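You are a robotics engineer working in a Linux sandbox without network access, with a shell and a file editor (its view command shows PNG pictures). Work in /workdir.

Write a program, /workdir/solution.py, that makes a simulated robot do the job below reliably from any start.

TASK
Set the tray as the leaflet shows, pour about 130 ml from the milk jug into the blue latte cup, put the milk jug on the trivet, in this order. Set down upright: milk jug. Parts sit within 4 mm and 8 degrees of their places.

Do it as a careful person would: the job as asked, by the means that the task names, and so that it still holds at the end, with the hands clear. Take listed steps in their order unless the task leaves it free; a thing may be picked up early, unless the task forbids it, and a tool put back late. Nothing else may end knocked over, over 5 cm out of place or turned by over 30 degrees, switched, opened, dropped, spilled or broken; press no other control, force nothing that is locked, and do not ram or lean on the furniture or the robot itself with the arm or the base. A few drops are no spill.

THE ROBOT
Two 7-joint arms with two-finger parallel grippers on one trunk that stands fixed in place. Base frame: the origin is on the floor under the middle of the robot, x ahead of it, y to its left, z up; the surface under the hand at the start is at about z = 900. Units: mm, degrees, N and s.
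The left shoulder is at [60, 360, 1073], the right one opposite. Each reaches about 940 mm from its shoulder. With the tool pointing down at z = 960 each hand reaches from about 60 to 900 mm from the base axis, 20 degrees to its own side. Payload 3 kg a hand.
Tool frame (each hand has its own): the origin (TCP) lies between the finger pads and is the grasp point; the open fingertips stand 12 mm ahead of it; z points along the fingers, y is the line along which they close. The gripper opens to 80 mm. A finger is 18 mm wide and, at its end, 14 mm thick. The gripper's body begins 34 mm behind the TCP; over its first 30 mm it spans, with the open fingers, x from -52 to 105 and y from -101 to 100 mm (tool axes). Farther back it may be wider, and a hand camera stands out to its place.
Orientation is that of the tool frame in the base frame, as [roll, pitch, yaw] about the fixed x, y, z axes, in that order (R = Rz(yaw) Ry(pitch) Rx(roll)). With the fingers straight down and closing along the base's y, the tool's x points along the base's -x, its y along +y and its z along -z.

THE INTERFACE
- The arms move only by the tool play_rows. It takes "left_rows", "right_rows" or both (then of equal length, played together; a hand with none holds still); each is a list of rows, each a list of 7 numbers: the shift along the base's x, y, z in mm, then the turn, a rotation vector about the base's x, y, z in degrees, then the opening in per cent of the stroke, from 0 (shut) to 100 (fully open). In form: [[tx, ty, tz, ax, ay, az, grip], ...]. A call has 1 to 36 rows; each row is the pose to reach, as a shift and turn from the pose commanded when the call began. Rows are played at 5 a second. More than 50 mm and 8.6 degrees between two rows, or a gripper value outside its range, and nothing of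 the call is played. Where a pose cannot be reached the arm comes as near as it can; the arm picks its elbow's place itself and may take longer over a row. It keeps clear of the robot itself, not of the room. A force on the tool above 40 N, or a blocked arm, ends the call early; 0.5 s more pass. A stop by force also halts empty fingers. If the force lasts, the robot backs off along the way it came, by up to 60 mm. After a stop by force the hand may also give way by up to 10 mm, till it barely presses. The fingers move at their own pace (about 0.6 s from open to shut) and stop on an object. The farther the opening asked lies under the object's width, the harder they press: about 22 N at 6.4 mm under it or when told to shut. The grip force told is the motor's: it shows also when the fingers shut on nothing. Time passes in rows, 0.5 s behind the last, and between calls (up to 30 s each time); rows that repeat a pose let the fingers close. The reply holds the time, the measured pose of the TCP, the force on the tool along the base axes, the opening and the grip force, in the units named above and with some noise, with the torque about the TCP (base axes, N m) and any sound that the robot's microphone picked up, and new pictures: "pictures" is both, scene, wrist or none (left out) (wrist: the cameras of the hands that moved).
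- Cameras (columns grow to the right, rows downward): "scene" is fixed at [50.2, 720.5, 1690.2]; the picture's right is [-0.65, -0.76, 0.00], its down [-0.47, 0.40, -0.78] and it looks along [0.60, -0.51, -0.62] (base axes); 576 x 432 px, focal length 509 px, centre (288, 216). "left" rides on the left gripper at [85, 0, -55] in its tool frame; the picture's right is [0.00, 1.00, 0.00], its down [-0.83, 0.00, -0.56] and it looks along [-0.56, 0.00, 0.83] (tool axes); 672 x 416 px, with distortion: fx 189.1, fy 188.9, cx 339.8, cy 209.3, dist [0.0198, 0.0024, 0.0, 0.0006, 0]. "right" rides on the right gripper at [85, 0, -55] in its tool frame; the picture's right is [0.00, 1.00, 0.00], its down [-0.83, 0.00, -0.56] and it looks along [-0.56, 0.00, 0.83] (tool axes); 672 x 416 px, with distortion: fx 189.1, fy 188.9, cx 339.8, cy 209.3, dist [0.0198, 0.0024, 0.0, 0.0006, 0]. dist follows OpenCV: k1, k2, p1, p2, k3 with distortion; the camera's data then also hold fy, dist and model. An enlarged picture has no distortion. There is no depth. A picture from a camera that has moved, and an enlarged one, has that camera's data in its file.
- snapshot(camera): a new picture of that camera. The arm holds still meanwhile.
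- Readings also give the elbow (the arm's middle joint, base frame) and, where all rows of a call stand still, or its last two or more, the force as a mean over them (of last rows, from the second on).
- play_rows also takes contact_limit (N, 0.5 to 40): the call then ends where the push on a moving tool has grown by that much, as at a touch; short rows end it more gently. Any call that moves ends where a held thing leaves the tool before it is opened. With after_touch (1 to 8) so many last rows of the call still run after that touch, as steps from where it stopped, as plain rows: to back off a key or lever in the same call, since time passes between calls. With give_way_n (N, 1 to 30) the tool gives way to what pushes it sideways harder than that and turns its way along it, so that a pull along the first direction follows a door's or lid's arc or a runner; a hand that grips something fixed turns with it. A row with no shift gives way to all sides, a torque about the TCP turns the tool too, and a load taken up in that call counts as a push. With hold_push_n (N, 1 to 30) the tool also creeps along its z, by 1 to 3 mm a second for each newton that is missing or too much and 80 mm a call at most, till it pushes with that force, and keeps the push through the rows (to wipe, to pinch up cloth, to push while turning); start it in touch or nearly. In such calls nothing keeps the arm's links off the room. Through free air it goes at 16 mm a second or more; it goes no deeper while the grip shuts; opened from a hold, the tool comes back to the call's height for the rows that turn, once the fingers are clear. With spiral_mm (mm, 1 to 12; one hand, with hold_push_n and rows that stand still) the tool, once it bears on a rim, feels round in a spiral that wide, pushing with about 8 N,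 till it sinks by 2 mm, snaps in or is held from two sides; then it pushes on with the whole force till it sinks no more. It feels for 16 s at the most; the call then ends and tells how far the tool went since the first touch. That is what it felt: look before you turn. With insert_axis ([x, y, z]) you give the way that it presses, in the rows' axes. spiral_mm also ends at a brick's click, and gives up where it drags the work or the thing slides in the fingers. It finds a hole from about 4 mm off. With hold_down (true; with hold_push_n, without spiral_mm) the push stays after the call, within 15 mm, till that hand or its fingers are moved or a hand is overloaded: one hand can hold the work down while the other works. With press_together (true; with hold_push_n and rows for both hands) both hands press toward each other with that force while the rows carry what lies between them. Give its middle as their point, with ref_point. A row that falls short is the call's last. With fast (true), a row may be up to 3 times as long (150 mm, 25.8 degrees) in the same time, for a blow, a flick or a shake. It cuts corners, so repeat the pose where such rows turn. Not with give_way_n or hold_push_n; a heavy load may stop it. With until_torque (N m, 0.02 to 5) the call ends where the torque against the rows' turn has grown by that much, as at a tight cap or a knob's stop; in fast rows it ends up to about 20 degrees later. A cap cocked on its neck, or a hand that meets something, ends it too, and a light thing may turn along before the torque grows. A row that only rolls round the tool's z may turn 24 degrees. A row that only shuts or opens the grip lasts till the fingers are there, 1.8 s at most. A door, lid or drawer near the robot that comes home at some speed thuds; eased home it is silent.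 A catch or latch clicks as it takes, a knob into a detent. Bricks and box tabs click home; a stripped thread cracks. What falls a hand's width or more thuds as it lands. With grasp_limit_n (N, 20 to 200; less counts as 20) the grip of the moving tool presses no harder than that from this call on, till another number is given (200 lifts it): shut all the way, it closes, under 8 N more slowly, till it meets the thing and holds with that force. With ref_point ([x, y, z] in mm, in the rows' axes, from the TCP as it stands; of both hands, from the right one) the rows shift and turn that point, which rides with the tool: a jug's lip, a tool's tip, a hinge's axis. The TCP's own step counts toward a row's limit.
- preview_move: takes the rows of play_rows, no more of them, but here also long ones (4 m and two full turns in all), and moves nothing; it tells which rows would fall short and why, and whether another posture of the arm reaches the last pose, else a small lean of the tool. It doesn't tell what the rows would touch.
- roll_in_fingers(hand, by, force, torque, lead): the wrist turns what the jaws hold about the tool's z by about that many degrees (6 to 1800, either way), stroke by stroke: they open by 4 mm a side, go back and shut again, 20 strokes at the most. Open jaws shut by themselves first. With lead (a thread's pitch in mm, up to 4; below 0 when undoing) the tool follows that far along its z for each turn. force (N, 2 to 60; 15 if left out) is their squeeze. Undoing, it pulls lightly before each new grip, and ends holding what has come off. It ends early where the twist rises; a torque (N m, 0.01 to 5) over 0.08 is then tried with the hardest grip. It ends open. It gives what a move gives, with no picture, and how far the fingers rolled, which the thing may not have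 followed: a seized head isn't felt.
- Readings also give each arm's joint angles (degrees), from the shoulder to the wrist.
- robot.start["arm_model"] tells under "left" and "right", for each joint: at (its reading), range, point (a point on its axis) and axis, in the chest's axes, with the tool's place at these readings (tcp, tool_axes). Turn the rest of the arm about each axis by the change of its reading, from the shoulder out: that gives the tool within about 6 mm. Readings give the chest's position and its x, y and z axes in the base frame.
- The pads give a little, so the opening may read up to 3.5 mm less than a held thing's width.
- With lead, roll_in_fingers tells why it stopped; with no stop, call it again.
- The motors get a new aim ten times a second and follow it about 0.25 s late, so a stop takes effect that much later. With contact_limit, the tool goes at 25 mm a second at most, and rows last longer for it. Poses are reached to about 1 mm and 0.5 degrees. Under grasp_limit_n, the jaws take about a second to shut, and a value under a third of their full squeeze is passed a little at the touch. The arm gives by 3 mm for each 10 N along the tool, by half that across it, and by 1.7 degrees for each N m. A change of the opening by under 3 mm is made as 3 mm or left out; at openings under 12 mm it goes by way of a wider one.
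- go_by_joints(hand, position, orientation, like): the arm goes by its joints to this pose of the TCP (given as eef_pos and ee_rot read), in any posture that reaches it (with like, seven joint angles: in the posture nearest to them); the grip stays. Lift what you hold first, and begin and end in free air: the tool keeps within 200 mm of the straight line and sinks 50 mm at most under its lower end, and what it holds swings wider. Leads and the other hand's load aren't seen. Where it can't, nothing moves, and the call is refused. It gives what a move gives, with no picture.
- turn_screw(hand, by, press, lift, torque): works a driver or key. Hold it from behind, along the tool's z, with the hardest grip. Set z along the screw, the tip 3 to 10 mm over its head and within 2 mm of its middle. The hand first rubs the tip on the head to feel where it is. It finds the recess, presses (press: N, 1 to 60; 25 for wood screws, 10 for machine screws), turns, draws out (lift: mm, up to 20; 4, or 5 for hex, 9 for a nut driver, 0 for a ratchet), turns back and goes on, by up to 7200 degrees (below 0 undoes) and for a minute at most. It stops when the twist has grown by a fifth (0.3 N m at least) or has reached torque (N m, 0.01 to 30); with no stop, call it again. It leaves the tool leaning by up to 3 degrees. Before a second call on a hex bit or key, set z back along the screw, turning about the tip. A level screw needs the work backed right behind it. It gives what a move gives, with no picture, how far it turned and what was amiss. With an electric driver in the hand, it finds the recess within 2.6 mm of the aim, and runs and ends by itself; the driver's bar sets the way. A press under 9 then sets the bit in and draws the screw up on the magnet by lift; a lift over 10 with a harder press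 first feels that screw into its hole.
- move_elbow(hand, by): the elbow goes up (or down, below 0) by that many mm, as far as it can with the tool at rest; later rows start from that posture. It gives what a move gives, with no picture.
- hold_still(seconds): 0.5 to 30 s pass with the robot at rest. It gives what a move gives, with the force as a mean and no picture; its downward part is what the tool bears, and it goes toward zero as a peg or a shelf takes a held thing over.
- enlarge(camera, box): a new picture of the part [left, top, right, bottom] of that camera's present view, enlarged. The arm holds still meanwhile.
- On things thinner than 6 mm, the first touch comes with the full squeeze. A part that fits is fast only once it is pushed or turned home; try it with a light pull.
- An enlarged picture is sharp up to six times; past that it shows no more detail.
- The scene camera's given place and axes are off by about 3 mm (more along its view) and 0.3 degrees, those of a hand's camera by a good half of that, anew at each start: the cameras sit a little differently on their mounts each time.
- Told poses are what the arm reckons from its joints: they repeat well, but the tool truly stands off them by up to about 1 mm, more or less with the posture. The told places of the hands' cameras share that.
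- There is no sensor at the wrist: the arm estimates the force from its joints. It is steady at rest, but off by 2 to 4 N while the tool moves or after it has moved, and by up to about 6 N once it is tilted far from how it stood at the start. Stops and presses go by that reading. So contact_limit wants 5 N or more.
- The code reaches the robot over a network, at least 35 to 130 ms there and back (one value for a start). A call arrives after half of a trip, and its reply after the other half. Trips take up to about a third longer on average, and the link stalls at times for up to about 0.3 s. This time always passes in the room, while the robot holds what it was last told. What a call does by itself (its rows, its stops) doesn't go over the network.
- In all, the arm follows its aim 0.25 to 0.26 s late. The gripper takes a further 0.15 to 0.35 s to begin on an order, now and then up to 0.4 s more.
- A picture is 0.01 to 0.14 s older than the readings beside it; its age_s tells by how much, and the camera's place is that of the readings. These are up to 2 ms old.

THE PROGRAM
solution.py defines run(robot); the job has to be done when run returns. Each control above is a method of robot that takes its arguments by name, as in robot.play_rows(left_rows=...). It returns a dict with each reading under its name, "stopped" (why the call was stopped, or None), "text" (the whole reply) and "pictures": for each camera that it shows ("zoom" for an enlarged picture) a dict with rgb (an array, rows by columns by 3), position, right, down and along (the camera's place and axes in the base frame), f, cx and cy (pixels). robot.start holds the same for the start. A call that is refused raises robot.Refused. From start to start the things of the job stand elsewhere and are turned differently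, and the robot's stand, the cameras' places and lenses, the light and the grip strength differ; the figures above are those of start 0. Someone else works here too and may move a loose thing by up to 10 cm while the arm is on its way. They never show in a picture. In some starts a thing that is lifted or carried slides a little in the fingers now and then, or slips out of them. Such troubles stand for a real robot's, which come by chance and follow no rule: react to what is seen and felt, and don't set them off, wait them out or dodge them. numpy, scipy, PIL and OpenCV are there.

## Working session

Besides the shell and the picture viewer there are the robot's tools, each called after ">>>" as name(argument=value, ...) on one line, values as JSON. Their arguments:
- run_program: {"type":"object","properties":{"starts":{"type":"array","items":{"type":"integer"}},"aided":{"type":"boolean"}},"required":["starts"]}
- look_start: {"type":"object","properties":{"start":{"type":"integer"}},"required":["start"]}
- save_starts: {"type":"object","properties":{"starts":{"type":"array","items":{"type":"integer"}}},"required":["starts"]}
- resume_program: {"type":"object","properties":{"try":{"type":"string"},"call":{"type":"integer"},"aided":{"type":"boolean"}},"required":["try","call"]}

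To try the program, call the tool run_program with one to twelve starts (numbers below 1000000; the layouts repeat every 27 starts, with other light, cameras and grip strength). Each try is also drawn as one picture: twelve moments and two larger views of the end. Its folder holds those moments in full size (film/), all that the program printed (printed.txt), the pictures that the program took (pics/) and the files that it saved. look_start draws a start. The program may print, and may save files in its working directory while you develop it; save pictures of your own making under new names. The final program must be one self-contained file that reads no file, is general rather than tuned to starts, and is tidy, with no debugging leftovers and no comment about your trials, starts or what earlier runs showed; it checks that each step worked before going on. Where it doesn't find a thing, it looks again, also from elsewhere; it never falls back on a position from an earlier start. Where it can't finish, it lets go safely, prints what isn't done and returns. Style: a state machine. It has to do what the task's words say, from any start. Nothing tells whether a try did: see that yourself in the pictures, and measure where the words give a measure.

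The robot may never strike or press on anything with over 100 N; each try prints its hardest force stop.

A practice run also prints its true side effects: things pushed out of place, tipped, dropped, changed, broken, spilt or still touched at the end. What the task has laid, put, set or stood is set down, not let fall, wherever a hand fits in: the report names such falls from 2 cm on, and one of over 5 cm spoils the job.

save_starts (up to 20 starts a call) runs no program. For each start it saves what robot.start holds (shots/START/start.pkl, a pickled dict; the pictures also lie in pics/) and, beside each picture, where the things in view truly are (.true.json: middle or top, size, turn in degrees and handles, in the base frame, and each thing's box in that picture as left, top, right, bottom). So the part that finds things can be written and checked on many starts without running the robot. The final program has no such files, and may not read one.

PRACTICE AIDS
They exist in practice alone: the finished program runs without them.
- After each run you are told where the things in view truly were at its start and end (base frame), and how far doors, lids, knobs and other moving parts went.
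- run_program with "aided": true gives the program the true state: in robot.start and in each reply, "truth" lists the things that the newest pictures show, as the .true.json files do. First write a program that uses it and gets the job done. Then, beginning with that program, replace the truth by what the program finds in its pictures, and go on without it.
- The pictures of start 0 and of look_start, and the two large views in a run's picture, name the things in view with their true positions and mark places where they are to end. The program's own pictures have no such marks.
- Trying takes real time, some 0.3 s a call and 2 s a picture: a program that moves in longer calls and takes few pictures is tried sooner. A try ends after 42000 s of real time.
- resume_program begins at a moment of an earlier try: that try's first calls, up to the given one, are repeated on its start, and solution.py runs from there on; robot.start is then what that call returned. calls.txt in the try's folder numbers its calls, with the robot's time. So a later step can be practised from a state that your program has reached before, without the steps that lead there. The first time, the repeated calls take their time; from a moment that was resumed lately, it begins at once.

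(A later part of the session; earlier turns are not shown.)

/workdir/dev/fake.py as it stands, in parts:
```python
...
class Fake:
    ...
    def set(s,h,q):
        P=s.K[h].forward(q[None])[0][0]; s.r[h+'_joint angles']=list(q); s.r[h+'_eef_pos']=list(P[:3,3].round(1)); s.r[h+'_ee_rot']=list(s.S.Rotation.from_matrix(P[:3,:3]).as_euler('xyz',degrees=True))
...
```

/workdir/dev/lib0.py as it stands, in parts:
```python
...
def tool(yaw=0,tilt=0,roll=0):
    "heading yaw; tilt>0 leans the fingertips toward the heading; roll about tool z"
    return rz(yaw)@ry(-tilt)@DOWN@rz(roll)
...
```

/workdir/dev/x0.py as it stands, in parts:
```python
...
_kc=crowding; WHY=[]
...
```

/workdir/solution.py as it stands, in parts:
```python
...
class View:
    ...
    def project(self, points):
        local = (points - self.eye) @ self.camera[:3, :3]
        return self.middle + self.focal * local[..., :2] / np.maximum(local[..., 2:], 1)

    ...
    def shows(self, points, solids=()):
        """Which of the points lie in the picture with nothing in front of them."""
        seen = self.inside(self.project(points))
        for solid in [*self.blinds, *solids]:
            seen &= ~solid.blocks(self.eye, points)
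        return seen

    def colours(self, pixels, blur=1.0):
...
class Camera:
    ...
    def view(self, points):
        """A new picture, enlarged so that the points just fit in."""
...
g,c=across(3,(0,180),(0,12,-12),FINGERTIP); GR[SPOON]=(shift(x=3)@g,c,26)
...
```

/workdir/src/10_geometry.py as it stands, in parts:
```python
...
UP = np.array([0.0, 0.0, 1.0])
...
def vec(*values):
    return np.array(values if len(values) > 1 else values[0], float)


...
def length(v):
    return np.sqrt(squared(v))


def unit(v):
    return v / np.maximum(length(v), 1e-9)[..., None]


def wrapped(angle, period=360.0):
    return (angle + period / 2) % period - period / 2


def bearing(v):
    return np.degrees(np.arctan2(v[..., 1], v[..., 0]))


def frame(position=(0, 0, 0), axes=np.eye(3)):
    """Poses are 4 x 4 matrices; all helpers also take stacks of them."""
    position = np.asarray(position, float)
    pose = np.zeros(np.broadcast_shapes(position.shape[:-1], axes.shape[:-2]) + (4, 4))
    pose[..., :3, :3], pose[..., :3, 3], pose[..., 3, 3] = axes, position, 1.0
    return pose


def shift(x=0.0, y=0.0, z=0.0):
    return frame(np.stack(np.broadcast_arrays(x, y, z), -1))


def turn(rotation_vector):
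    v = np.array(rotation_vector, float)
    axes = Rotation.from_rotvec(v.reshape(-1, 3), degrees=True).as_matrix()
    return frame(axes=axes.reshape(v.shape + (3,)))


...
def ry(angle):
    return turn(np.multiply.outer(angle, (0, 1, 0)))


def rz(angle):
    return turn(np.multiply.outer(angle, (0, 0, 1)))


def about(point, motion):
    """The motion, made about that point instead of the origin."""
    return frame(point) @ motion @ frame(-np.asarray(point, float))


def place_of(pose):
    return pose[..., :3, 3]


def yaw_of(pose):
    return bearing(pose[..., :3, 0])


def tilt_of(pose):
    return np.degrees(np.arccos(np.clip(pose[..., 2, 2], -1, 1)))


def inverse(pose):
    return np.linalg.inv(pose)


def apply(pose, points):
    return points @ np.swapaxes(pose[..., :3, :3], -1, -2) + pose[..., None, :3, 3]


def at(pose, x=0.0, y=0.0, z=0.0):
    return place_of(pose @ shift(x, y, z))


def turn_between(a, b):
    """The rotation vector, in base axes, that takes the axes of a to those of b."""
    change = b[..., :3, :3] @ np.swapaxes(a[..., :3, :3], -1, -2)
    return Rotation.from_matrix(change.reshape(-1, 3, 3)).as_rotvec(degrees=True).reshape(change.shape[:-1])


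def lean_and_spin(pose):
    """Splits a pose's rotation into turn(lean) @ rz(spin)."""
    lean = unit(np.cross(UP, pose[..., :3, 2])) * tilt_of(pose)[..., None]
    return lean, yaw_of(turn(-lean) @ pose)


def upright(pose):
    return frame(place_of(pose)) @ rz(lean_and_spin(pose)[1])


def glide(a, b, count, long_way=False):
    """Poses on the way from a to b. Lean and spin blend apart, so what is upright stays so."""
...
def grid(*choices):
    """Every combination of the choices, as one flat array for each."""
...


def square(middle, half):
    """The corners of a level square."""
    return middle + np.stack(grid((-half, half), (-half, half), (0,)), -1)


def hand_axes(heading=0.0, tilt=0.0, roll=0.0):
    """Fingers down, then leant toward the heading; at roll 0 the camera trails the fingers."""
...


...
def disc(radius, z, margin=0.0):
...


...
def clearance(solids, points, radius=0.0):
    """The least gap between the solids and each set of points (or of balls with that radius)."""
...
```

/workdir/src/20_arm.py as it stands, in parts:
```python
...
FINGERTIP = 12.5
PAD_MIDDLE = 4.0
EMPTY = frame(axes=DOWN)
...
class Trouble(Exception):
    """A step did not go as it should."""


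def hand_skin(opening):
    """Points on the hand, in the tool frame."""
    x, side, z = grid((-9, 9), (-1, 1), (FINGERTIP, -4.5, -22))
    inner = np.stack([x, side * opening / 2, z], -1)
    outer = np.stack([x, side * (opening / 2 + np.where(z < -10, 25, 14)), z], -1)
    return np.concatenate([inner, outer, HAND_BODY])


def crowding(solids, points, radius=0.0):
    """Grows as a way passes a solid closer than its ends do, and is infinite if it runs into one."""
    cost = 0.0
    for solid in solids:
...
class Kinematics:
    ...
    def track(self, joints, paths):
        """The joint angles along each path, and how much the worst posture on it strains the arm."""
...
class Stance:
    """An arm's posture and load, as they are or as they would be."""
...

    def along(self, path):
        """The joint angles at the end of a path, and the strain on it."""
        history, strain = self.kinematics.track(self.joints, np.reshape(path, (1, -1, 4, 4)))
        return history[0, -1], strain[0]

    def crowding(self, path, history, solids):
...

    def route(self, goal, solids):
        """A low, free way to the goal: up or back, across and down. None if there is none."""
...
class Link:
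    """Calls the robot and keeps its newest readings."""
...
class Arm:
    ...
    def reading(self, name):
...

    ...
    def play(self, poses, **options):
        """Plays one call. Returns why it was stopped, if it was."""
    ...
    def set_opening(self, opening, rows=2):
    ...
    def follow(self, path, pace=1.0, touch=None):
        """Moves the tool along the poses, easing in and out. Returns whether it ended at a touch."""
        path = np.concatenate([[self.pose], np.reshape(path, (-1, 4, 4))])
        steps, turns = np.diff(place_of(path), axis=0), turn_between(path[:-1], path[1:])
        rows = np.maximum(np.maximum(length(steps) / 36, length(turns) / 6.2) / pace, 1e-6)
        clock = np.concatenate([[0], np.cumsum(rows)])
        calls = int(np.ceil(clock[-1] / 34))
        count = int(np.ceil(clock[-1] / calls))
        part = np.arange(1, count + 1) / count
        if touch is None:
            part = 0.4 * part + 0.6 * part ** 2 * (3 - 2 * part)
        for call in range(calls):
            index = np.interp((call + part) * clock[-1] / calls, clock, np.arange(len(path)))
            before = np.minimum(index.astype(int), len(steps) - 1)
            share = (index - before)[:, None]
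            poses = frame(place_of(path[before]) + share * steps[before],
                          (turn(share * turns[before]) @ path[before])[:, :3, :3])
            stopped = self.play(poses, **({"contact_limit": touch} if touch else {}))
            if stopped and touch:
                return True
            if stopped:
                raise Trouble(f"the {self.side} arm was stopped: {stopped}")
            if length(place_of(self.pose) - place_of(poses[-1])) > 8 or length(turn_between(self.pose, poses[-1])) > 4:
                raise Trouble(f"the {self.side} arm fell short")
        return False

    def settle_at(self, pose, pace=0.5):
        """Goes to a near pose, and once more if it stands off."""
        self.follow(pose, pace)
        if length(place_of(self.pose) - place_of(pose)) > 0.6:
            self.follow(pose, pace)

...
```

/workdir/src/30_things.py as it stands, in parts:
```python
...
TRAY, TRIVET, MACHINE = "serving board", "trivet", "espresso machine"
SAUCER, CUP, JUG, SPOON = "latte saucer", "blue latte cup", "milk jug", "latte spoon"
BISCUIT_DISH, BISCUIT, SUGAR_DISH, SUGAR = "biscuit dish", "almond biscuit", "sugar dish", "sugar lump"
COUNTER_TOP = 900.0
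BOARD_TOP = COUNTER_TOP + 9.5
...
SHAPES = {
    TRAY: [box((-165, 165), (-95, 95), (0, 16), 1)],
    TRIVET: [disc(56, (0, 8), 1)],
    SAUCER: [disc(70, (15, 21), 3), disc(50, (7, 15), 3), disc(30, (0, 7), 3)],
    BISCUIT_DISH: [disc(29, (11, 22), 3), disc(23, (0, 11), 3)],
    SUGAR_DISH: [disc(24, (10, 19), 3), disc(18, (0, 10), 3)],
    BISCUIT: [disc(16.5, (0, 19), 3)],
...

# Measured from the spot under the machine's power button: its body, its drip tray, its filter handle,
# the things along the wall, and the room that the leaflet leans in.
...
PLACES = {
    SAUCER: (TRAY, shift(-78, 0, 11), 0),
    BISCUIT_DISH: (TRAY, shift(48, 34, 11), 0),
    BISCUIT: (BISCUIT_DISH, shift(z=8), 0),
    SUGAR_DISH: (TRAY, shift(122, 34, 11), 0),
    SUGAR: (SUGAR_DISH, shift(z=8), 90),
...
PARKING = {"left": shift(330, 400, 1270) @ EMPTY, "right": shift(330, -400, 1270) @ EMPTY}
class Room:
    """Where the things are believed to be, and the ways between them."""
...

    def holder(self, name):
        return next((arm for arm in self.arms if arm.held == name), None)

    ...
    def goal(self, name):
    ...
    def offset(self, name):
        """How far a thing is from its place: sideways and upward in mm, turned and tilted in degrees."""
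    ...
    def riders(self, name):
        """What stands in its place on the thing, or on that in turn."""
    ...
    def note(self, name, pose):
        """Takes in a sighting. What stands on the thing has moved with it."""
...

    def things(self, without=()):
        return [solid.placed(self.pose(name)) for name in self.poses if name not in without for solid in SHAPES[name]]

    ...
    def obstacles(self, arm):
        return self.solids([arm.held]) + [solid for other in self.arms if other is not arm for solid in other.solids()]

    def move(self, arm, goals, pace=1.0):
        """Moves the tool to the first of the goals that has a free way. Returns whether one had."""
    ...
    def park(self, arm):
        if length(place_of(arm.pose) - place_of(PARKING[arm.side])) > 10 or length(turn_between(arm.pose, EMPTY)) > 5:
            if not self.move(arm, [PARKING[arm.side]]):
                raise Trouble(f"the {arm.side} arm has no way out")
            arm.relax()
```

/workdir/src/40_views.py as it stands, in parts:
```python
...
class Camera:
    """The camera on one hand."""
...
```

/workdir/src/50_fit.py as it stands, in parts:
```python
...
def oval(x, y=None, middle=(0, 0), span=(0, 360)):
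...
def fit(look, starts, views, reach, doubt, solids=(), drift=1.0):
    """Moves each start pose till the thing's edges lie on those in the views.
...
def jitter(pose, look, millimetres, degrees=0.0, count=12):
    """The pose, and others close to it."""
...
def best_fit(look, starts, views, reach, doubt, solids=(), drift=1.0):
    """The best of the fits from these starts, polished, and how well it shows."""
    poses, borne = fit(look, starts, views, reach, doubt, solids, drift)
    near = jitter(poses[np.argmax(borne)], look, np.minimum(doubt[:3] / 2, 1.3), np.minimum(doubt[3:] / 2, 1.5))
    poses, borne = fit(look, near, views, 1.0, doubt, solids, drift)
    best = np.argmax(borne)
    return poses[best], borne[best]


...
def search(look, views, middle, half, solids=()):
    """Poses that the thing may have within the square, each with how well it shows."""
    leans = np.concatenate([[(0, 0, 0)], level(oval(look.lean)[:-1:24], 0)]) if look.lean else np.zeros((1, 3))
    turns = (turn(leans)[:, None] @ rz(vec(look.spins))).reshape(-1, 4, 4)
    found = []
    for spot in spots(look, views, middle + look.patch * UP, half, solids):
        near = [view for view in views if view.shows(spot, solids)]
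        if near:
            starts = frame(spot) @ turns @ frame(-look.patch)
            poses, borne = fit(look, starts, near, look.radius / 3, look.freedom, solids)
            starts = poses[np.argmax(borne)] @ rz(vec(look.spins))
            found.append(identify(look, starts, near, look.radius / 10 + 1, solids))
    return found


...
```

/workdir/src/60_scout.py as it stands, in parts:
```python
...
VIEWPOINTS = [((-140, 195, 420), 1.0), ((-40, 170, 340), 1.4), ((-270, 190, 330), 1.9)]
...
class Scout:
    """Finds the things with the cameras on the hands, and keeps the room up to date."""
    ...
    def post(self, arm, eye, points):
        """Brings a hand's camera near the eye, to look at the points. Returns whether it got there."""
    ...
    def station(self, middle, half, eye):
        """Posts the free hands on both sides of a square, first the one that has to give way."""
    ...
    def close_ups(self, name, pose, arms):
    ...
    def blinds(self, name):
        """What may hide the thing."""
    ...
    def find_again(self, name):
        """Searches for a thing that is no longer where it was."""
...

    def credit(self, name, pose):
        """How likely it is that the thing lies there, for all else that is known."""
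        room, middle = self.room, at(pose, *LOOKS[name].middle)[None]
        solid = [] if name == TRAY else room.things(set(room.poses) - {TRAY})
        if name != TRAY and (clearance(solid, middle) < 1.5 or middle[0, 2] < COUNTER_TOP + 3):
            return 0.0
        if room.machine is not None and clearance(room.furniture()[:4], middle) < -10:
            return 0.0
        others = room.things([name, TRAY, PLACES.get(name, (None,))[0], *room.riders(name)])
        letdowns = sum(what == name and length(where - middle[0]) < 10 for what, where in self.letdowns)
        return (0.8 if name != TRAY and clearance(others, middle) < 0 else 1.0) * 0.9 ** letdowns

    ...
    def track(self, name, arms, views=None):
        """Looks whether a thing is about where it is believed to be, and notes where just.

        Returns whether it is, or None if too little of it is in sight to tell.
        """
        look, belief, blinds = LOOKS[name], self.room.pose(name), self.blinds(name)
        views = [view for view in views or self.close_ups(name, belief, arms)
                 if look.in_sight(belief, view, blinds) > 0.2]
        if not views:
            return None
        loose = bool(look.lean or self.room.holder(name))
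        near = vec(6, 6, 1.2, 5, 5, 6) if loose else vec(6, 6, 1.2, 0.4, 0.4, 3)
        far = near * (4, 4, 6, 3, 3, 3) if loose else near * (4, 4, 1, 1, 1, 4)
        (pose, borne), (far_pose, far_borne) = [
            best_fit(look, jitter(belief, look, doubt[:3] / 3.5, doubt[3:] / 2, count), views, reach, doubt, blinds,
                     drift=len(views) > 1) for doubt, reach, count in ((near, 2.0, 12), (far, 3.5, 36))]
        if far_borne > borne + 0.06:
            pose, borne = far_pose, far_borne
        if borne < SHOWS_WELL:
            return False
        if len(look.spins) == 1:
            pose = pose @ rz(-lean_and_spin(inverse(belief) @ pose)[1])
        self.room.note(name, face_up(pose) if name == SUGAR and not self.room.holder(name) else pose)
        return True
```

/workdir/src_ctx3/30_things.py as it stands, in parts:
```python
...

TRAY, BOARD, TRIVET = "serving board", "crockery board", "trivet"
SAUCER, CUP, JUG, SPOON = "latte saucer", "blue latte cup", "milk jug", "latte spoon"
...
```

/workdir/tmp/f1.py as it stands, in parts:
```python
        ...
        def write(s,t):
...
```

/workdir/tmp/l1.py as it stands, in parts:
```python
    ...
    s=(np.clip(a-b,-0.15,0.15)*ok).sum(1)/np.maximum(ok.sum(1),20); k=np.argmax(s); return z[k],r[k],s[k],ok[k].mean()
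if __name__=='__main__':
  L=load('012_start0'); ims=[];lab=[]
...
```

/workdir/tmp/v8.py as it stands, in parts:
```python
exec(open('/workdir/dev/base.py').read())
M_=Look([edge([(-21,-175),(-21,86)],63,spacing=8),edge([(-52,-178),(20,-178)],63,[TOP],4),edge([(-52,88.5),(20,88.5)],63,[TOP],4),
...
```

```bash
cd /workdir && python3 - <<'P'
s=open('src/30_things.py').read()
s=s.replace("[disc(29, (11, 22), 3), disc(23, (0, 11), 3)]","[disc(29, (11, 22), 0.5), disc(23, (0, 11), 0.5)]").replace("[disc(24, (10, 19), 3), disc(18, (0, 10), 3)]","[disc(24, (10, 19), 0.5), disc(18, (0, 10), 0.5)]").replace("(0, 16), 1)]","(0, 16), 0.5)]")
s=s.replace('''    def things(self, without=()):''','''    def top(self, name):
        return place_of(self.pose(name))[2] + max(place_of(solid.pose)[2] + solid.half[2] for solid in SHAPES[name])

    def things(self, without=()):''')
s=s.replace('''        return self.solids([arm.held]) + [solid for other in self.arms if other is not arm for solid in other.solids()]''','''        return self.solids([arm.held]) + self.other(arm).solids()''')
s=s.replace('''    def holder(self, name):''','''    def other(self, arm):
        return self.arms[arm is self.arms[0]]

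    def holder(self, name):''')
open('src/30_things.py','w').write(s)
s=open('src/20_arm.py').read()
s=s.replace('''    """A step did not go as it should."""
''','''    """A step did not go as it should."""


class Lost(Trouble):
    """A thing is not where it was."""

    def __init__(self, name):
        super().__init__(f"the {name} is not where it was")
        self.name = name


class Stopped(Trouble):
    """The robot cut a move short."""
''')
s=s.replace('''raise Trouble(f"the {self.side} arm was stopped''','''raise Stopped(f"the {self.side} arm was stopped''')
s=s.replace('''    def along(self, path):
        """The joint angles at the end of a path, and the strain on it."""
        history, strain = self.kinematics.track(self.joints, np.reshape(path, (1, -1, 4, 4)))
        return history[0, -1], strain[0]
''','''    def along(self, path):
        """The joint angles along a path, and the strain on it."""
        history, strain = self.kinematics.track(self.joints, np.array(path)[None])
        return history[0], strain[0]
''')
open('src/20_arm.py','w').write(s)
s=open('src/10_geometry.py').read()
s=s.replace('''def square(middle''','''def cheapest(costs, count):
    """The indices of the lowest finite costs."""
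    order = np.argsort(costs)[:count]
    return order[np.isfinite(costs[order])]


def square(middle''')
s=s.replace('''def lean_and_spin(''','''def near(a, b, millimetres, degrees):
    return length(place_of(a) - place_of(b)) <= millimetres and length(turn_between(a, b)) <= degrees


def lean_and_spin(''')
open('src/10_geometry.py','w').write(s)
s=open('src/20_arm.py').read()
s=s.replace("if length(place_of(self.pose) - place_of(poses[-1])) > 8 or length(turn_between(self.pose, poses[-1])) > 4:","if not near(self.pose, poses[-1], 8, 4):")
s=s.replace("if length(place_of(self.pose) - place_of(pose)) > 0.6:","if not near(self.pose, pose, 0.6, 1):")
open('src/20_arm.py','w').write(s)
s=open('src/30_things.py').read()
s=s.replace("if length(place_of(arm.pose) - place_of(PARKING[arm.side])) > 10 or length(turn_between(arm.pose, EMPTY)) > 5:","if not near(arm.pose, PARKING[arm.side], 10, 5):")
open('src/30_things.py','w').write(s)
s=open('src/50_fit.py').read()
s=s.replace("    near = jitter(poses[np.argmax(borne)]","    close = jitter(poses[np.argmax(borne)]").replace("fit(look, near, views, 1.0","fit(look, close, views, 1.0")
s=s.replace("near = [view for view in views if view.shows(spot, solids)]\n        if near:","showing = [view for view in views if view.shows(spot, solids)]\n        if showing:").replace("starts, near, look.radius","starts, showing, look.radius")
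open('src/50_fit.py','w').write(s)
s=open('src/60_scout.py').read()
s=s.replace("near = vec(6, 6, 1.2","close = vec(6, 6, 1.2").replace("far = near * (4, 4, 6, 3, 3, 3) if loose else near *","far = close * (4, 4, 6, 3, 3, 3) if loose else close *").replace("((near, 2.0, 12)","((close, 2.0, 12)")
s=s.replace('''    def credit(self''','''    def review(self, names):
        """Looks at things that stand together from above, and searches for those that have gone."""
        places = np.array([place_of(self.room.poses[name]) for name in names])
        self.station((places.min(0) + places.max(0)) / 2, 150, vec(VIEWPOINTS[0][0]))
        for name in names:
            if self.track(name, self.arms) is False:
                self.find_again(name)

    def credit(self''')
open('src/60_scout.py','w').write(s)
P
cat > src/70_errands.py <<'P'
# ---------------------------------------------------------------- moving things

class Errand:
    """Takes a thing from where it is to its place. A grasp is the pose of the tool in the thing's frame."""

    stops = (45, 15)                # how far short of the grasp the hand stops to look
    rise = 25                       # how high the thing is lifted, and hovers over its place
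    sink = 0.5                      # how far below its place it is lowered, if it touches nothing
    pace = 0.8
    leeway = (3.0, 3.5, 5.0, 5.0)   # as Room.offset, for the thing to count as in its place

    def __init__(self, name, scout, grasps, dislike, opening, widths):
        self.name, self.scout, self.room = name, scout, scout.room
        self.grasps, self.dislike, self.opening, self.widths = grasps, dislike, opening, widths
        self.base, _, period = PLACES[name]
        self.ground = TRAY if self.base in PLACES else self.base
        self.spins = np.arange(0.0, 360, period or 20)
        self.arm = self.grasp = self.spin = self.lifted = None
        self.engaged = False

    # The poses of the tool. Those at the pick and at the landing also take stacks of grasps.

    def resting_pose(self):
        """The thing's pose, stood upright where its slant is no more than the pictures' noise."""
        pose, middle = self.room.pose(self.name), LOOKS[self.name].middle
        return upright(pose @ frame(middle)) @ frame(-middle) if tilt_of(pose) < 8 else pose

    def targets(self, spins):
        return self.room.goal(self.name) @ rz(spins)

    def pick(self, pose, grasp):
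        return pose @ grasp

    def lift(self, pose, grasp):
        return [shift(z=self.rise) @ pose @ grasp]

    def landing(self, target, grasp):
        """As low as the fingers can go without meeting what the thing goes on."""
        lowest = apply(target @ grasp, hand_skin(self.widths[1]))[..., 2].min(-1)
        return shift(z=np.maximum(self.room.top(self.base) + 1 - lowest, 0)) @ target @ grasp

    def hover(self, target, grasp):
        return shift(z=self.rise) @ self.landing(target, grasp)

    def grip(self):
        """The grasp as it has turned out."""
        return inverse(self.arm.in_hand)

    # Planning

    def load(self):
        return [self.name, *self.room.riders(self.name)]

    def awkwardness(self, tools, opening):
        """Grows as the hand comes close to things and as its camera sinks; infinite where it doesn't fit."""
        skin = apply(tools, hand_skin(opening))
        gap, lowest = clearance(self.room.solids(self.load())[1:], skin), skin[..., 2].min(-1)
        cost = (0.6 / (1 + np.abs(gap)) + 0.4 * np.maximum(BOARD_TOP + 1.5 - lowest, 0)
                + 1.5 * np.maximum(-tools[:, 2, 0], 0))
        return np.where((gap > 0) & (lowest > COUNTER_TOP + 1), cost, np.inf)

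    def options(self, arm, dislike):
        """The arm's best grasps, each with its cost and the target that suits it best."""
        rate, targets = arm.kinematics.rate, self.targets(self.spins)
        picks = self.pick(self.resting_pose(), self.grasps)
        costs = dislike + self.awkwardness(picks, self.opening)
        costs = costs + 0.5 * self.awkwardness(picks @ shift(z=-self.stops[0]), self.opening)
        free = cheapest(costs, 400)
        if len(free) == 0:
            return []
        strain, joints = rate(arm.joints, picks[free])
        costs = costs[free] + strain
        best = cheapest(costs, 900 // len(targets))
        if len(best) == 0:
            return []
        which, target = [g.astype(int) for g in grid(best, range(len(targets)))]
        grasps = self.grasps[free[which]]
        landings = self.landing(targets[target], grasps)
        costs = costs[which] + self.awkwardness(landings, self.widths[1] + 8)
        costs = (costs + rate(joints[which], landings, inverse(grasps))[0]).reshape(len(best), -1)
        return [(costs[i].min(), arm, self.grasps[free[best[i]]], targets[np.argmin(costs[i])])
                for i in cheapest(costs.min(1), 30)]

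    def is_feasible(self, arm, grasp, target):
        """Whether there are free ways to the thing and on to its place."""
        pose = self.resting_pose()
        pick, lift = self.pick(pose, grasp), self.lift(pose, grasp)
        stance = Stance(arm.kinematics, arm.joints, arm.pose, self.opening)
        way = stance.route(pick @ shift(z=-self.stops[0]), self.room.solids())
        if way is None:
            return False
        joints, strain = stance.along([*way, pick, *lift])
        loaded = Stance(arm.kinematics, joints[-1], lift[-1], self.widths[1], self.name, inverse(grasp))
        way = loaded.route(self.hover(target, grasp), self.room.solids(self.load())) if np.isfinite(strain) else None
        return way is not None and np.isfinite(loaded.along([*way, self.landing(target, grasp)])[1])

    def arms(self):
        return self.room.arms

    def plan(self, setbacks):
        """Chooses the arm and the grasp; after setbacks, not the same again. Returns whether there is one."""
        dislike = self.dislike + 0.15 * setbacks * np.random.default_rng(setbacks).random(len(self.grasps))
        options = [option for arm in self.arms() for option in self.options(arm, dislike)]
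        for _, arm, grasp, target in sorted(options, key=lambda option: option[0]):
            if self.is_feasible(arm, grasp, target):
                self.arm, self.grasp = arm, grasp
                return True
        return False

    # Doing

    def make_room(self):
        self.room.park(self.room.other(self.arm))

    def watch(self, name, expected):
        """Looks at a thing with the working hand. Returns whether it shows; raises if it has gone or moved far."""
        seen = self.scout.track(name, [self.arm])
        if seen is False:
            raise Lost(name)
        if length(place_of(self.room.pose(name)) - place_of(expected)) > 14:
            raise Trouble(f"the {name} has moved")
        return bool(seen)

    def approach(self):
        """Brings the open hand up to the thing, looking at it on the way."""
        arm, planned = self.arm, self.resting_pose()
        arm.asked_opening = self.opening
        way = arm.stance.route(self.pick(planned, self.grasp) @ shift(z=-self.stops[0]), self.room.obstacles(arm))
        if way is None:
            raise Trouble(f"there is no way to the {self.name}")
        far = np.flatnonzero(length(place_of(way) - place_of(way[-1])) > 90)
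        if len(far):
            arm.follow(way[:far[-1] + 1])
            self.watch(self.name, planned)
            way = way[far[-1] + 1:]
        arm.follow(way, 0.7)
        seen = self.watch(self.name, planned)
        for stop in self.stops[1:]:
            self.engaged = True
            arm.settle_at(self.pick(self.resting_pose(), self.grasp) @ shift(z=-stop))
            seen |= self.watch(self.name, planned)
        if not seen:
            raise Trouble(f"the {self.name} is out of the hand's sight")

    def close(self):
        arm, pick = self.arm, self.pick(self.resting_pose(), self.grasp)
        self.engaged = True
        arm.settle_at(pick @ shift(z=-self.stops[-1]))
        arm.follow(pick, 0.4, touch=8)
        if not near(arm.pose, pick, 3, 4):
            raise Trouble(f"the fingers met something beside the {self.name}")
        arm.set_opening(0, 4)
        if not self.feels_held():
            raise Lost(self.name)
        arm.held, arm.in_hand = self.name, inverse(arm.pose) @ pick @ inverse(self.grasp)

    def take(self):
        pose = self.resting_pose()
        self.close()
        self.arm.follow(self.lift(pose, self.grasp), self.pace / 3)
        self.lifted, self.engaged = self.arm.pose, False
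        self.make_sure()

    def feels_held(self):
        return self.widths[0] <= self.arm.opening <= self.widths[1]

    def holds(self):
        """Whether the thing is in the fingers; notes how it lies there. A thin one has to be seen."""
        if not self.feels_held():
            return False
        seen = self.scout.track(self.name, [self.arm])
        planned, actual = [vec(length(p[:2]), p[2]) for p in (place_of(self.grasp), place_of(self.grip()))]
        return self.widths[0] > 0 or bool(seen and length(actual - planned) < 14)

    def make_sure(self):
        if not self.holds():
            raise Trouble(f"the {self.name} is not in the fingers")

    def carry(self):
        """Brings the thing over its place."""
        arm, grip, targets = self.arm, self.grip(), self.targets(self.spins)
        landings = self.landing(targets, grip)
        costs = np.minimum(self.awkwardness(landings, self.widths[1] + 8), 10)
        for i in cheapest(costs + arm.kinematics.rate(arm.joints, landings, arm.in_hand)[0], 5):
            if self.room.move(arm, [self.hover(targets[i], grip)], self.pace):
                self.spin = self.spins[i]
                return
        raise Trouble(f"there is no way to the place of the {self.name}")

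    def aim(self):
        """Looks at the load and at its place, and lines them up."""
        expected = self.room.pose(self.ground)
        for _ in range(3):
            if not self.watch(self.ground, expected):
                self.scout.review([self.ground])
            self.make_sure()
            hover = self.hover(self.targets(self.spin), self.grip())
            if near(self.arm.pose, hover, 7, 7):
                return
            self.arm.settle_at(hover, self.pace / 2)

    def lower(self):
        """Lowers the thing into its place. Returns whether it got all the way down."""
        landing = self.landing(self.targets(self.spin), self.grip())
        self.arm.settle_at(shift(z=10) @ landing, self.pace / 2)
        self.arm.follow(shift(z=-self.sink) @ landing, 0.25, touch=6)
        return place_of(self.arm.pose)[2] < place_of(landing)[2] + 3

    def set_down(self):
        for tries_left in (2, 1, 0):
            self.aim()
            self.engaged = True
            if self.lower() or not tries_left:
                break
            self.arm.follow(shift(z=self.rise) @ self.arm.pose, self.pace / 2)
        self.release(self.targets(self.spin))

    def open_fingers(self):
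        self.arm.set_opening(max(self.arm.opening + 10, min(self.opening, 20)), 3)

    def release(self, pose):
        """Opens the hand and draws it back, leaving the thing at that pose."""
        if self.arm.held:
            self.arm.held, self.arm.in_hand, self.room.poses[self.name] = None, EMPTY, pose
        if self.engaged:
            self.engaged = False
            if self.arm.asked_opening == 0:
                self.open_fingers()
            self.arm.follow(self.arm.pose @ shift(z=-self.stops[0]), 0.4)

    def put_back(self):
        """Sets the load down where it came from, or failing that where it is."""
        if self.lifted is not None:
            self.room.move(self.arm, [self.lifted], self.pace)
        height = apply(self.arm.pose, self.arm.stance.skin)[:, 2].min() - COUNTER_TOP
        self.engaged = True
        self.arm.follow(shift(z=-height - 2) @ self.arm.pose, 0.25, touch=6)
        self.release(self.room.pose(self.name))

    def is_in_place(self, lenience=1.0):
        return bool((self.room.offset(self.name) <= lenience * vec(self.leeway)).all())

    def check(self):
        """Looks whether the thing sits in its place."""
        for name in (self.ground, self.name):
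            if not self.scout.track(name, [self.arm]):
                self.scout.review([name])
        return self.is_in_place()


def across(heights, spins, leans, back=FINGERTIP, x=0.0):
    """Grasps from above that span a thing, and how much each is to be avoided."""
    z, spin, lean = grid(heights, spins, leans)
    return shift(x, 0, z) @ hand_axes(spin, lean) @ shift(z=-back), np.abs(lean) / 100 + np.abs(z - heights[0]) / 12


class SaucerErrand(Errand):
    """The saucer is too wide to span, so it is pinched by its sloping rim.

    The hand can't lie as flat as that slope near the counter. It wedges the rim between its fingers, tips the saucer
    up on the far edge of its foot, and sets it down the same way.
    """

    stops = (45, 20)
    pace = 0.6
    SLOPE = 73

    def __init__(self, scout):
        spin, roll = grid(ALL_ROUND, (90, -90))
        super().__init__(SAUCER, scout, rz(spin) @ shift(-70, 0, 19.5) @ hand_axes(0, self.SLOPE, roll), 0, 20, (0, 6))

    def tipped(self, pose, grasp, tip, hand_tilt, forward=0.0):
        """The tool's pose with the saucer tipped by that angle, and the rim wedged as far as the hand's tilt needs."""
        spin = rz(bearing(-place_of(grasp)))
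        grasp = inverse(spin) @ grasp
        wedge = max(0, self.SLOPE - hand_tilt - tip)
        gape = 13 * np.sin(np.radians(wedge)) + 3 * np.cos(np.radians(wedge)) - 3
        upward = np.sign(grasp[..., 2:3, 1]) * grasp[..., :3, 1]
        wedged = about(at(grasp, z=13) + 1.5 * upward, ry(wedge)) @ frame(-gape / 2 * upward) @ grasp
        return pose @ spin @ shift(x=forward) @ about((30, 0, 0), ry(tip)) @ wedged

    def pick(self, pose, grasp):
        return self.tipped(pose, grasp, 0, 26)

    def lift(self, pose, grasp):
        path = [self.tipped(pose, grasp, *step) for step in ((7, 33), (14, 40), (22, 46))]
        return path + [shift(z=self.rise) @ path[-1]]

    def landing(self, target, grasp):
        return shift(z=0.5) @ self.tipped(target, grasp, 5, 32, 0.5)

    def hover(self, target, grasp):
        return shift(z=self.rise + 10) @ self.tipped(target, grasp, 22, 51)

    def grip(self):
        """The grasp without the saucer's sag, which goes as soon as it touches down."""
        grasp = inverse(self.arm.in_hand)
        axis = unit(np.cross(grasp[:3, 2], UP))
        return about(at(grasp, z=10), turn(axis * (self.SLOPE - tilt_of(grasp @ EMPTY)))) @ grasp

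    def lower(self):
        """The foot's far edge goes into the recess first and slides on to its wall."""
        target, grip = self.targets(self.spin), self.grip()
        self.arm.settle_at(shift(z=10) @ self.tipped(target, grip, 20, 48, -3), 0.3)
        path = [shift(z=0.5) @ self.tipped(target, grip, *step) for step in ((17, 46, -3), (11, 40, 0))]
        self.arm.follow(path + [self.landing(target, grip)], 0.15)
        return True

    def open_fingers(self):
        for opening in (14, 19, 24):
            self.arm.set_opening(opening)

    def plan(self, setbacks):
        return not self.room.riders(SAUCER) and super().plan(setbacks)


class CupErrand(Errand):
    """The cup would sag on its handle, so it is pinched by its rim."""

    stops = (32,)
    rise, sink, pace = 20, 3.0, 0.5

    def __init__(self, scout):
        spin, lean, roll = grid(range(35, 330, 10), (0, 12, -12, 24, -24, 36, -36), (0, 180))
        grasps = rz(spin) @ shift(47.2, 0, 58) @ ry(10) @ hand_axes(90, lean, roll) @ shift(z=-PAD_MIDDLE)
        super().__init__(CUP, scout, grasps, np.abs(lean) / 100, 26, (1, 10))


class JugErrand(Errand):
    """The right hand pinches the jug's flat handle from the side, so that it can pour by rolling."""

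    stops = (45, 28)
    rise, sink, pace = 20, 3.0, 0.45
    leeway = (5.0, 4.0, 0.0, 5.0)
    HANDLE_BEARING = 182.0

    def __init__(self, scout):
        grasps = shift(73, 0, 87) @ hand_axes(-90, vec([88]), 180) @ shift(z=-9)
        super().__init__(JUG, scout, grasps, 0, 16, (0, 8))

    @classmethod
    def is_ready(cls, room):
        return abs(wrapped(yaw_of(room.pose(JUG)) - cls.HANDLE_BEARING)) < 15

    def arms(self):
        return self.room.arms[1:]


class JugTurning(Errand):
    """Turns the jug where it stands, by the top of its handle, till the right hand can take it."""

    stops = (35,)
    pace = 0.5

    def __init__(self, scout):
        lean, roll = grid((-20, 0, 20, 40), (0, 180))
        grasps = shift(64, 0, 101) @ hand_axes(180, lean, roll) @ shift(z=-PAD_MIDDLE)
        super().__init__(JUG, scout, grasps, np.abs(lean) / 200, 40, (13, 22))
        self.spins = vec([JugErrand.HANDLE_BEARING])

    def targets(self, spins):
        return frame(place_of(self.room.pose(JUG))) @ rz(spins)

    def lift(self, pose, grasp):
        return glide(pose, self.targets(self.spins[0]), 12) @ grasp

    def landing(self, target, grasp):
        return target @ grasp

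    def hover(self, target, grasp):
        return target @ grasp

    def take(self):
        self.close()

    def carry(self):
        self.arm.follow(self.lift(self.room.pose(JUG), self.grip()), self.pace)

    def set_down(self):
        self.release(self.room.pose(JUG))

    def check(self):
        return self.watch(JUG, self.room.pose(JUG)) and JugErrand.is_ready(self.room)


def errand_for(name, scout):
    if name == SAUCER:
        return SaucerErrand(scout)
    if name == CUP:
        return CupErrand(scout)
    if name == JUG:
        return JugErrand(scout)
    leans = (0, 12, -12, 24, -24, 36, -36)
    grasps, opening, widths = {
        BISCUIT_DISH: (across((22, 25), ALL_ROUND, leans, PAD_MIDDLE), 72, (52, 60)),
        SUGAR_DISH: (across((19, 22), ALL_ROUND, leans, PAD_MIDDLE), 62, (42, 50)),
        BISCUIT: (across((5, 7), ALL_ROUND, leans), 48, (26, 36)),
        SUGAR: (across((9, 12), range(0, 360, 90), leans), 30, (11, 18)),
        SPOON: (across((2, 4), (0, 180), leans[:3], x=3), 26, (5, 12)),
    }[name]
    return Errand(name, scout, *grasps, opening, widths)
P
cat > src/80_pour.py <<'P'
# ---------------------------------------------------------------- pouring

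MILK = 130.0
SPOUT = vec(-57.5, 0, 108)
WATCH_FROM = [(-20, 200, 330), (-90, 220, 300), (30, 150, 380)]


def cup_radius(height):
    return 35.1 + 0.176 * height


def cup_volume(height):
    """Millilitres up to that height, from an arbitrary mark."""
    return np.pi * cup_radius(height) ** 3 / (3 * 0.176) / 1000


def drink_level(view, cup, blinds):
    """The height in the cup at which the drink meets the dark wall, and how clearly that shows."""
    heights, ring = np.arange(12, 62, 0.25), oval(1.0)[:-1:2]

    def rings(outward):
        flat = (cup_radius(heights) + outward)[:, None, None] * ring
        return np.concatenate([flat, np.broadcast_to(heights[:, None, None], flat.shape[:2] + (1,))], -1)

    points, eye = rings(0), apply(inverse(cup), view.eye[None])[0]
    at_rim = points + (eye - points) * (65 - points[..., 2:]) / (eye[2] - points[..., 2:])
    seen = (length(at_rim[..., :2]) < 44) & view.shows(apply(cup, points), blinds)
    inner, outer = [view.colours(view.project(apply(cup, rings(outward))), 0.7) for outward in (-0.6, 0.6)]
    step = np.clip(inner[..., 0] - outer[..., 0], -0.4, 0.4)
    clearness = (step * seen).sum(1) / np.maximum(seen.sum(1), 16)
    peak = np.argmax(clearness)
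    weights = np.maximum(clearness - 0.7 * clearness[peak], 0) * (np.abs(heights - heights[peak]) < 2.5) + 1e-12
    return np.average(heights, weights=weights), clearness[peak]


def pouring(cup, heading, tilt):
    """Poses of the jug, tilted toward the heading with its spout low over the cup."""
    forward = np.interp(tilt, (0, 20, 40, 55), (-56, -31, -17, -15))
    height = np.interp(tilt, (0, 20, 40, 55, 75), (140, 127, 105, 90, 86))
    return frame(place_of(cup)) @ rz(heading) @ shift(forward, 0, height) @ rz(180) @ ry(-tilt) @ frame(-SPOUT)


class Pourer:
    """Pours with the right hand while the left hand's camera watches the drink rise."""

    FLOW = 9.0          # ml a second
    PER_DEGREE = 8.5    # ml that the jug gives for each degree
    LAG = 0.8           # seconds that the milk runs on after a picture, if the jug goes back at once
    DRY_TILT, FULL_TILT = 34.0, 80.0

    def __init__(self, scout):
        self.scout, self.room = scout, scout.room
        self.watcher, self.arm = scout.arms
        self.espresso, self.milk, self.tilt, self.heading = None, 0.0, self.DRY_TILT, 0.0
        self.posts = 0

    @property
    def is_done(self):
        return self.milk > 0.92 * MILK

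    def post_watcher(self):
        cup = place_of(self.room.pose(CUP))
        eye, self.posts = cup + WATCH_FROM[self.posts % len(WATCH_FROM)], self.posts + 1
        if not self.scout.post(self.watcher, eye, square(cup + 50 * UP, 60)):
            raise Trouble("there is no place to watch the cup from")

    def measure(self, find_cup=False):
        """Reads how much milk is in the cup. Returns the time of the reading."""
        views = self.scout.close_ups(CUP, self.room.pose(CUP), [self.watcher])
        if not views or find_cup and not self.scout.track(CUP, [self.watcher], views):
            raise Lost(CUP)
        level, clearness = drink_level(views[0], self.room.pose(CUP), self.scout.blinds(CUP))
        if clearness < 0.015:
            raise Trouble("the drink's level doesn't show")
        if self.espresso is None:
            self.espresso = cup_volume(level)
        self.milk = cup_volume(level) - self.espresso
        return self.arm.link.readings["time_s"]

    def tools(self, tilts, heading=None):
        heading = self.heading if heading is None else heading
        return pouring(self.room.pose(CUP), heading, vec(tilts)) @ inverse(self.arm.in_hand)

    def cost(self, heading):
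        """What it takes to pour toward that heading, all the way and back."""
        arm, solids = self.arm, self.room.solids([JUG, CUP])
        path = self.tools(self.FULL_TILT - np.abs(np.linspace(-self.FULL_TILT, self.FULL_TILT, 21)), heading)
        cost, joints = arm.kinematics.rate(arm.joints, path[:1], arm.in_hand)
        stance = Stance(arm.kinematics, joints[0], path[0], arm.opening, JUG, arm.in_hand)
        history, strain = stance.along(path)
        if clearance(solids, apply(path[0], stance.skin)) < 0:
            return np.inf
        return cost[0] + strain + stance.crowding(path, history, solids) + abs(heading - 10) / 100

    def come_up(self):
        """Brings the jug beside the cup and tilts it as far as it stays dry."""
        self.measure(find_cup=True)
        headings = np.arange(-20.0, 60, 10)
        for self.heading in headings[cheapest(vec([self.cost(heading) for heading in headings]), 3)]:
            if self.room.move(self.arm, self.tools([0]), 0.45):
                return
        raise Trouble("there is no way to pour")

    def pour(self):
        """Tilts on so that the milk runs evenly, and back just before there is enough."""
        arm = self.arm
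        self.tilt = max(self.DRY_TILT, self.tilt - 10)
        try:
            arm.follow(self.tools(np.linspace(0, self.tilt, 12)), 0.4)
            then, flow, hold = self.measure(find_cup=True), 0.0, 0.0
            while self.tilt < self.FULL_TILT:
                before, step = self.milk, min(1.3 * flow / self.PER_DEGREE + 0.2 * (self.FLOW - flow), 2.0)
                self.tilt += max(step, 0)
                if arm.play(self.tools([self.tilt - max(step, 0) / 2, self.tilt])):
                    raise Stopped("the pouring arm was stopped")
                now = self.measure()
                flow, cycle, then = (flow + 2 * max(self.milk - before, 0) / (now - then)) / 3, now - then, now
                hold = (MILK - self.milk) / max(flow, 2) - self.LAG
                if hold < cycle:
                    break
            rows = [self.tilt] * int(np.clip(round(5 * hold), 0, 8))
            arm.play(self.tools(rows + [self.tilt - back for back in (6, 13, 19, 23)]))
        finally:
            tilt = tilt_of(self.room.pose(JUG))
            arm.follow(self.tools(np.linspace(tilt, 0, 12)), 0.45)
        self.measure(find_cup=True)
P
cat > src/90_service.py <<'P'
# ---------------------------------------------------------------- the job

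SURVEY, INSPECTION = "survey", "inspection"
PATIENCE = 6


class Service:
    """The job as a state machine: each state is a method that returns the next state."""

    def __init__(self, robot):
        link = Link(robot)
        self.room = Room([Arm(link, side) for side in ("left", "right")])
        self.scout = Scout(self.room)
        self.pourer = Pourer(self.scout)
        self.step, self.errand = SURVEY, None
        self.done, self.given_up, self.lost = set(), set(), []
        self.setbacks = dict.fromkeys([SURVEY, INSPECTION, *PLACES], 0)
        self.bumped = False

    def run(self):
        state = self.choose_step
        while state:
            try:
                state = state()
            except Trouble as trouble:
                state = self.take_setback(trouble)
        self.report()

    def choose_step(self):
        """The first step that is neither done nor given up. The tray is inspected before the pour and at the end."""
        self.errand = None
        steps = [SURVEY, *PLACES]
        steps.insert(len(steps) - (JUG not in self.done), INSPECTION)
        self.step = next((step for step in steps if step not in self.done | self.given_up), None)
        if self.step is None or SURVEY in self.given_up:
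            return self.finish
        if self.step in (SURVEY, INSPECTION):
            return self.survey if self.step == SURVEY else self.inspect
        needed = CUP if self.step == JUG else PLACES[self.step][0]
        if needed in PLACES and self.room.offset(needed)[0] > 12:
            self.given_up.add(self.step)
            return self.choose_step
        must_turn = self.step == JUG and not JugErrand.is_ready(self.room)
        self.errand = JugTurning(self.scout) if must_turn else errand_for(self.step, self.scout)
        return self.plan

    def survey(self):
        self.scout.survey()
        self.done.add(SURVEY)
        return self.choose_step

    def plan(self):
        if not self.errand.plan(self.setbacks[self.step]):
            for arm in self.room.arms:
                self.room.park(arm)
            if not self.errand.plan(self.setbacks[self.step]):
                self.lost.append(self.step)
                raise Trouble(f"there is no way to take the {self.step}")
        return self.approach

    def must_pour(self):
        return isinstance(self.errand, JugErrand) and not self.pourer.is_done

    def approach(self):
        if self.must_pour():
            self.pourer.post_watcher()
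        else:
            self.errand.make_room()
        self.errand.approach()
        return self.take

    def take(self):
        self.errand.take()
        return self.pour if self.must_pour() else self.carry

    def pour(self):
        self.pourer.come_up()
        self.errand.make_sure()
        self.pourer.pour()
        if not self.pourer.is_done:
            raise Trouble(f"only {self.pourer.milk:.0f} ml are in the cup")
        self.errand.make_room()
        self.errand.make_sure()
        return self.carry

    def carry(self):
        self.errand.carry()
        return self.set_down

    def set_down(self):
        self.errand.set_down()
        return self.check

    def check(self):
        if not self.errand.check():
            raise Trouble(f"the {self.step} doesn't sit right")
        if not isinstance(self.errand, JugTurning):
            self.done.add(self.step)
            self.done.discard(INSPECTION)
        return self.choose_step

    def inspect(self):
        """Looks over what has been placed; what has since left its place is to be done again."""
        placed = [name for name in PLACES if name in self.done]
        self.scout.review([TRAY] + [name for name in placed if name != JUG])
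        if JUG in placed:
            self.scout.review([JUG])
        self.done -= {name for name in placed if not errand_for(name, self.scout).is_in_place(2.0)}
        self.done.add(INSPECTION)
        return self.choose_step

    def take_setback(self, trouble):
        print(f"{self.step or 'end'}: {trouble}")
        if self.step is None:
            return None
        self.setbacks[self.step] += 1
        self.bumped |= isinstance(trouble, Stopped)
        if isinstance(trouble, Lost):
            self.lost.append(trouble.name)
        return self.recover if self.setbacks[self.step] < 2 * PATIENCE else self.finish

    def recover(self):
        """Gets the hand into a safe state: clear of the things, or with its load securely held."""
        errand, worn_out = self.errand, self.setbacks[self.step] >= PATIENCE
        if errand and errand.arm:
            if errand.arm.held and not errand.holds():
                self.lost.append(errand.name)
                self.bumped = False
            elif errand.arm.held and not worn_out and not errand.engaged:
                return self.search
            elif errand.arm.held:
                errand.put_back()
                self.lost.append(errand.name)
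            errand.release(self.room.pose(errand.name))
        if worn_out:
            self.given_up.add(self.step)
            self.lost.clear()
        return self.search

    def search(self):
        """Finds again what is missing; after a bump, looks everything over."""
        if self.bumped and SURVEY in self.done:
            self.bumped = False
            for name in [name for name in self.room.poses if not self.room.holder(name)]:
                self.scout.review([name])
        while self.lost:
            self.scout.find_again(self.lost[0])
            self.lost = [name for name in self.lost if name != self.lost[0]]
        if not (self.errand and self.errand.arm and self.errand.arm.held):
            return self.choose_step
        if self.must_pour():
            self.pourer.post_watcher()
            return self.pour
        self.errand.make_room()
        return self.carry

    def finish(self):
        self.step = None
        if self.errand and self.errand.arm and self.errand.arm.held:
            self.errand.put_back()
        for arm in self.room.arms:
            self.room.park(arm)

    def report(self):
        undone = [f"the {name} is not in its place" for name in PLACES if name not in self.done]
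        if not self.pourer.is_done:
            undone.append("the milk is not poured")
        print("Not done: " + "; ".join(undone) if undone else f"Done, with {self.pourer.milk:.0f} ml of milk.")


def run(robot):
    Service(robot).run()
P
bash dev/build.sh && wc -l solution.py && awk 'length>120{print FILENAME": "FNR}' src/*.py
```

```text
1875 solution.py
src/50_fit.py: 118
src/50_fit.py: 127
src/50_fit.py: 165
src/55_looks.py: 55
```

```bash
cd /workdir && cat > dev/plan_test.py <<'P'
# whole state machine on a kinematic fake, vision replaced by truth
import sys,time; sys.path.insert(0,'/workdir/dev')
from fake import *
S=load(); np.set_printoptions(precision=1,suppress=True,linewidth=200)
SIZE_Z={S.TRAY:16,'crockery board':19,S.TRIVET:8,S.SAUCER:21,S.BISCUIT_DISH:22,S.SUGAR_DISH:19,S.BISCUIT:19,S.SUGAR:16,S.SPOON:8,S.CUP:65,S.JUG:110}
OFFX={S.CUP:17.5,S.JUG:9}; BOARD='crockery board'
WID={S.SAUCER:1,S.BISCUIT_DISH:56.6,S.SUGAR_DISH:46.7,S.BISCUIT:30.8,S.SUGAR:15,S.SPOON:8.9,S.CUP:4.9,S.JUG:2.9}
def true_pose(t,d=None):
    n=t['name']; T=S.frame(t['centre']); tilt=t['tilt'] if n!=S.SUGAR else abs(S.wrapped(t['tilt'],90))
    if tilt>1 and d is not None: T=T@S.turn(np.cross(S.UP,d)*tilt)
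    return T@S.rz(t['yaw'])@S.shift(-OFFX.get(n,0),0,-SIZE_Z[n]/2)
def truth(T):
    B=true_pose(T[BOARD]) if BOARD in T else true_pose(T[S.SPOON])@S.shift(41,82,0); P={}
    for n in S.SHAPES:
        l=S.apply(S.inverse(B),S.vec(T[n]['centre'])[None])[0]; k=int(abs(l[1])-120>abs(l[0])-155); P[n]=true_pose(T[n],B[:3,k]*np.sign(l[k]))
    j=T[S.JUG]['centre']; pb=T.get('power button',{'centre':(j[0]+137,j[1]+188)})['centre']
    return P,S.shift(pb[0],pb[1],900)
WHY=[]; _kc=S.crowding
def crowding(solids,points,radius=0.0):
    c=_kc(solids,points,radius)
    if np.isinf(c) and V>1:
        for s in solids:
            if np.isinf(_kc([s],points,radius)):
                g=s.gap(points).min(1)-radius; WHY.append(f"r{radius} solid {S.place_of(s.pose).round()} {s.half.round()} ends {g[0]:.0f} {g[-1]:.0f} min {g.min():.0f}@{g.argmin()}"); break
    return c
S.crowding=crowding
class F2(Fake):
    def play_rows(s,**k):
        r=super().play_rows(**k); s.calls+=1
        for h in('left','right'):
            if h+'_rows' in k and k[h+'_rows'][-1][6]==0:
                e=s.job.errand; s.r[h+'_opening']=17.9 if isinstance(e,S.JugTurning) else WID[e.name]
        return dict(s.r)
    def go_by_joints(s,hand,position,orientation,like):
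        P=S.frame(position,S.Rotation.from_euler('xyz',orientation,degrees=True).as_matrix()); s.relaxed+=1
        H,_=s.K[hand].track(S.vec(like),np.array([[P]*4])); s.set(hand,H[0,-1]); return dict(s.r)
def one(n,change=None):
    r=F2(S,n); r.calls=r.relaxed=0; P,M=truth(r.T); out=[]
    if change: change(P)
    S.Camera.view=lambda s,p:None; S.Camera.calibrate=lambda s,a,c:None
    def spot(s,name,*a):
        if name not in s.room.poses: s.room.note(name,P[name])
        return True
    S.Scout.spot=spot; S.Scout.track=lambda s,*a:True
    def sm(s,g): s.room.machine=M; return True
    S.Scout.spot_machine=sm
    def measure(s,find_cup=False):
        s.milk=max(s.milk,8.5*(S.tilt_of(s.room.pose(S.JUG))-55)); return r.r['time_s']
    S.Pourer.measure=measure
    job=r.job=S.Service(r); ap=job.approach
    def approach():
        e=job.errand; t=S.tilt_of(e.pick(e.resting_pose(),e.grasp)@S.EMPTY); out.append(f"{e.arm.side[0]}{t:.0f}"); return ap()
    job.approach=approach
    post=S.Scout.post
    def p2(s,arm,eye,pts):
        ok=post(s,arm,eye,pts); d=S.length(S.place_of(arm.pose@arm.camera.mount)-eye)
        if not ok or d>(100 if V else 170): out.append(f"[{arm.side[0]} post {ok} {d:.0f}]")
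        return ok
    S.Scout.post=p2
    t0=time.time(); print(n,end=' ')
    try: job.run()
    finally: S.Scout.post=post
    print('   ',*out,'hd',job.pourer.heading,'strain %.1f'%r.worst,'calls',r.calls,'relax',r.relaxed,'t %.0f'%r.r['time_s'],'cpu %.0f'%(time.time()-t0),flush=True)
    return job
V=0
if __name__=='__main__':
    for n in sys.argv[1:]: one(int(n))
P
export OMP_NUM_THREADS=1 OPENBLAS_NUM_THREADS=1; python3 dev/plan_test.py 0 1 2>&1 | tail -30
```

```text
0 milk jug: only 114 ml are in the cup
Done, with 134 ml of milk.
    r26 r0 r4 r0 r0 r0 r26 r0 r88 hd -10.0 strain 0.3 calls 164 relax 5 t 278 cpu 10
1 milk jug: only 114 ml are in the cup
Done, with 134 ml of milk.
    r26 r0 r0 l0 l0 l0 l26 l0 r88 hd -10.0 strain 0.8 calls 166 relax 6 t 285 cpu 10
```

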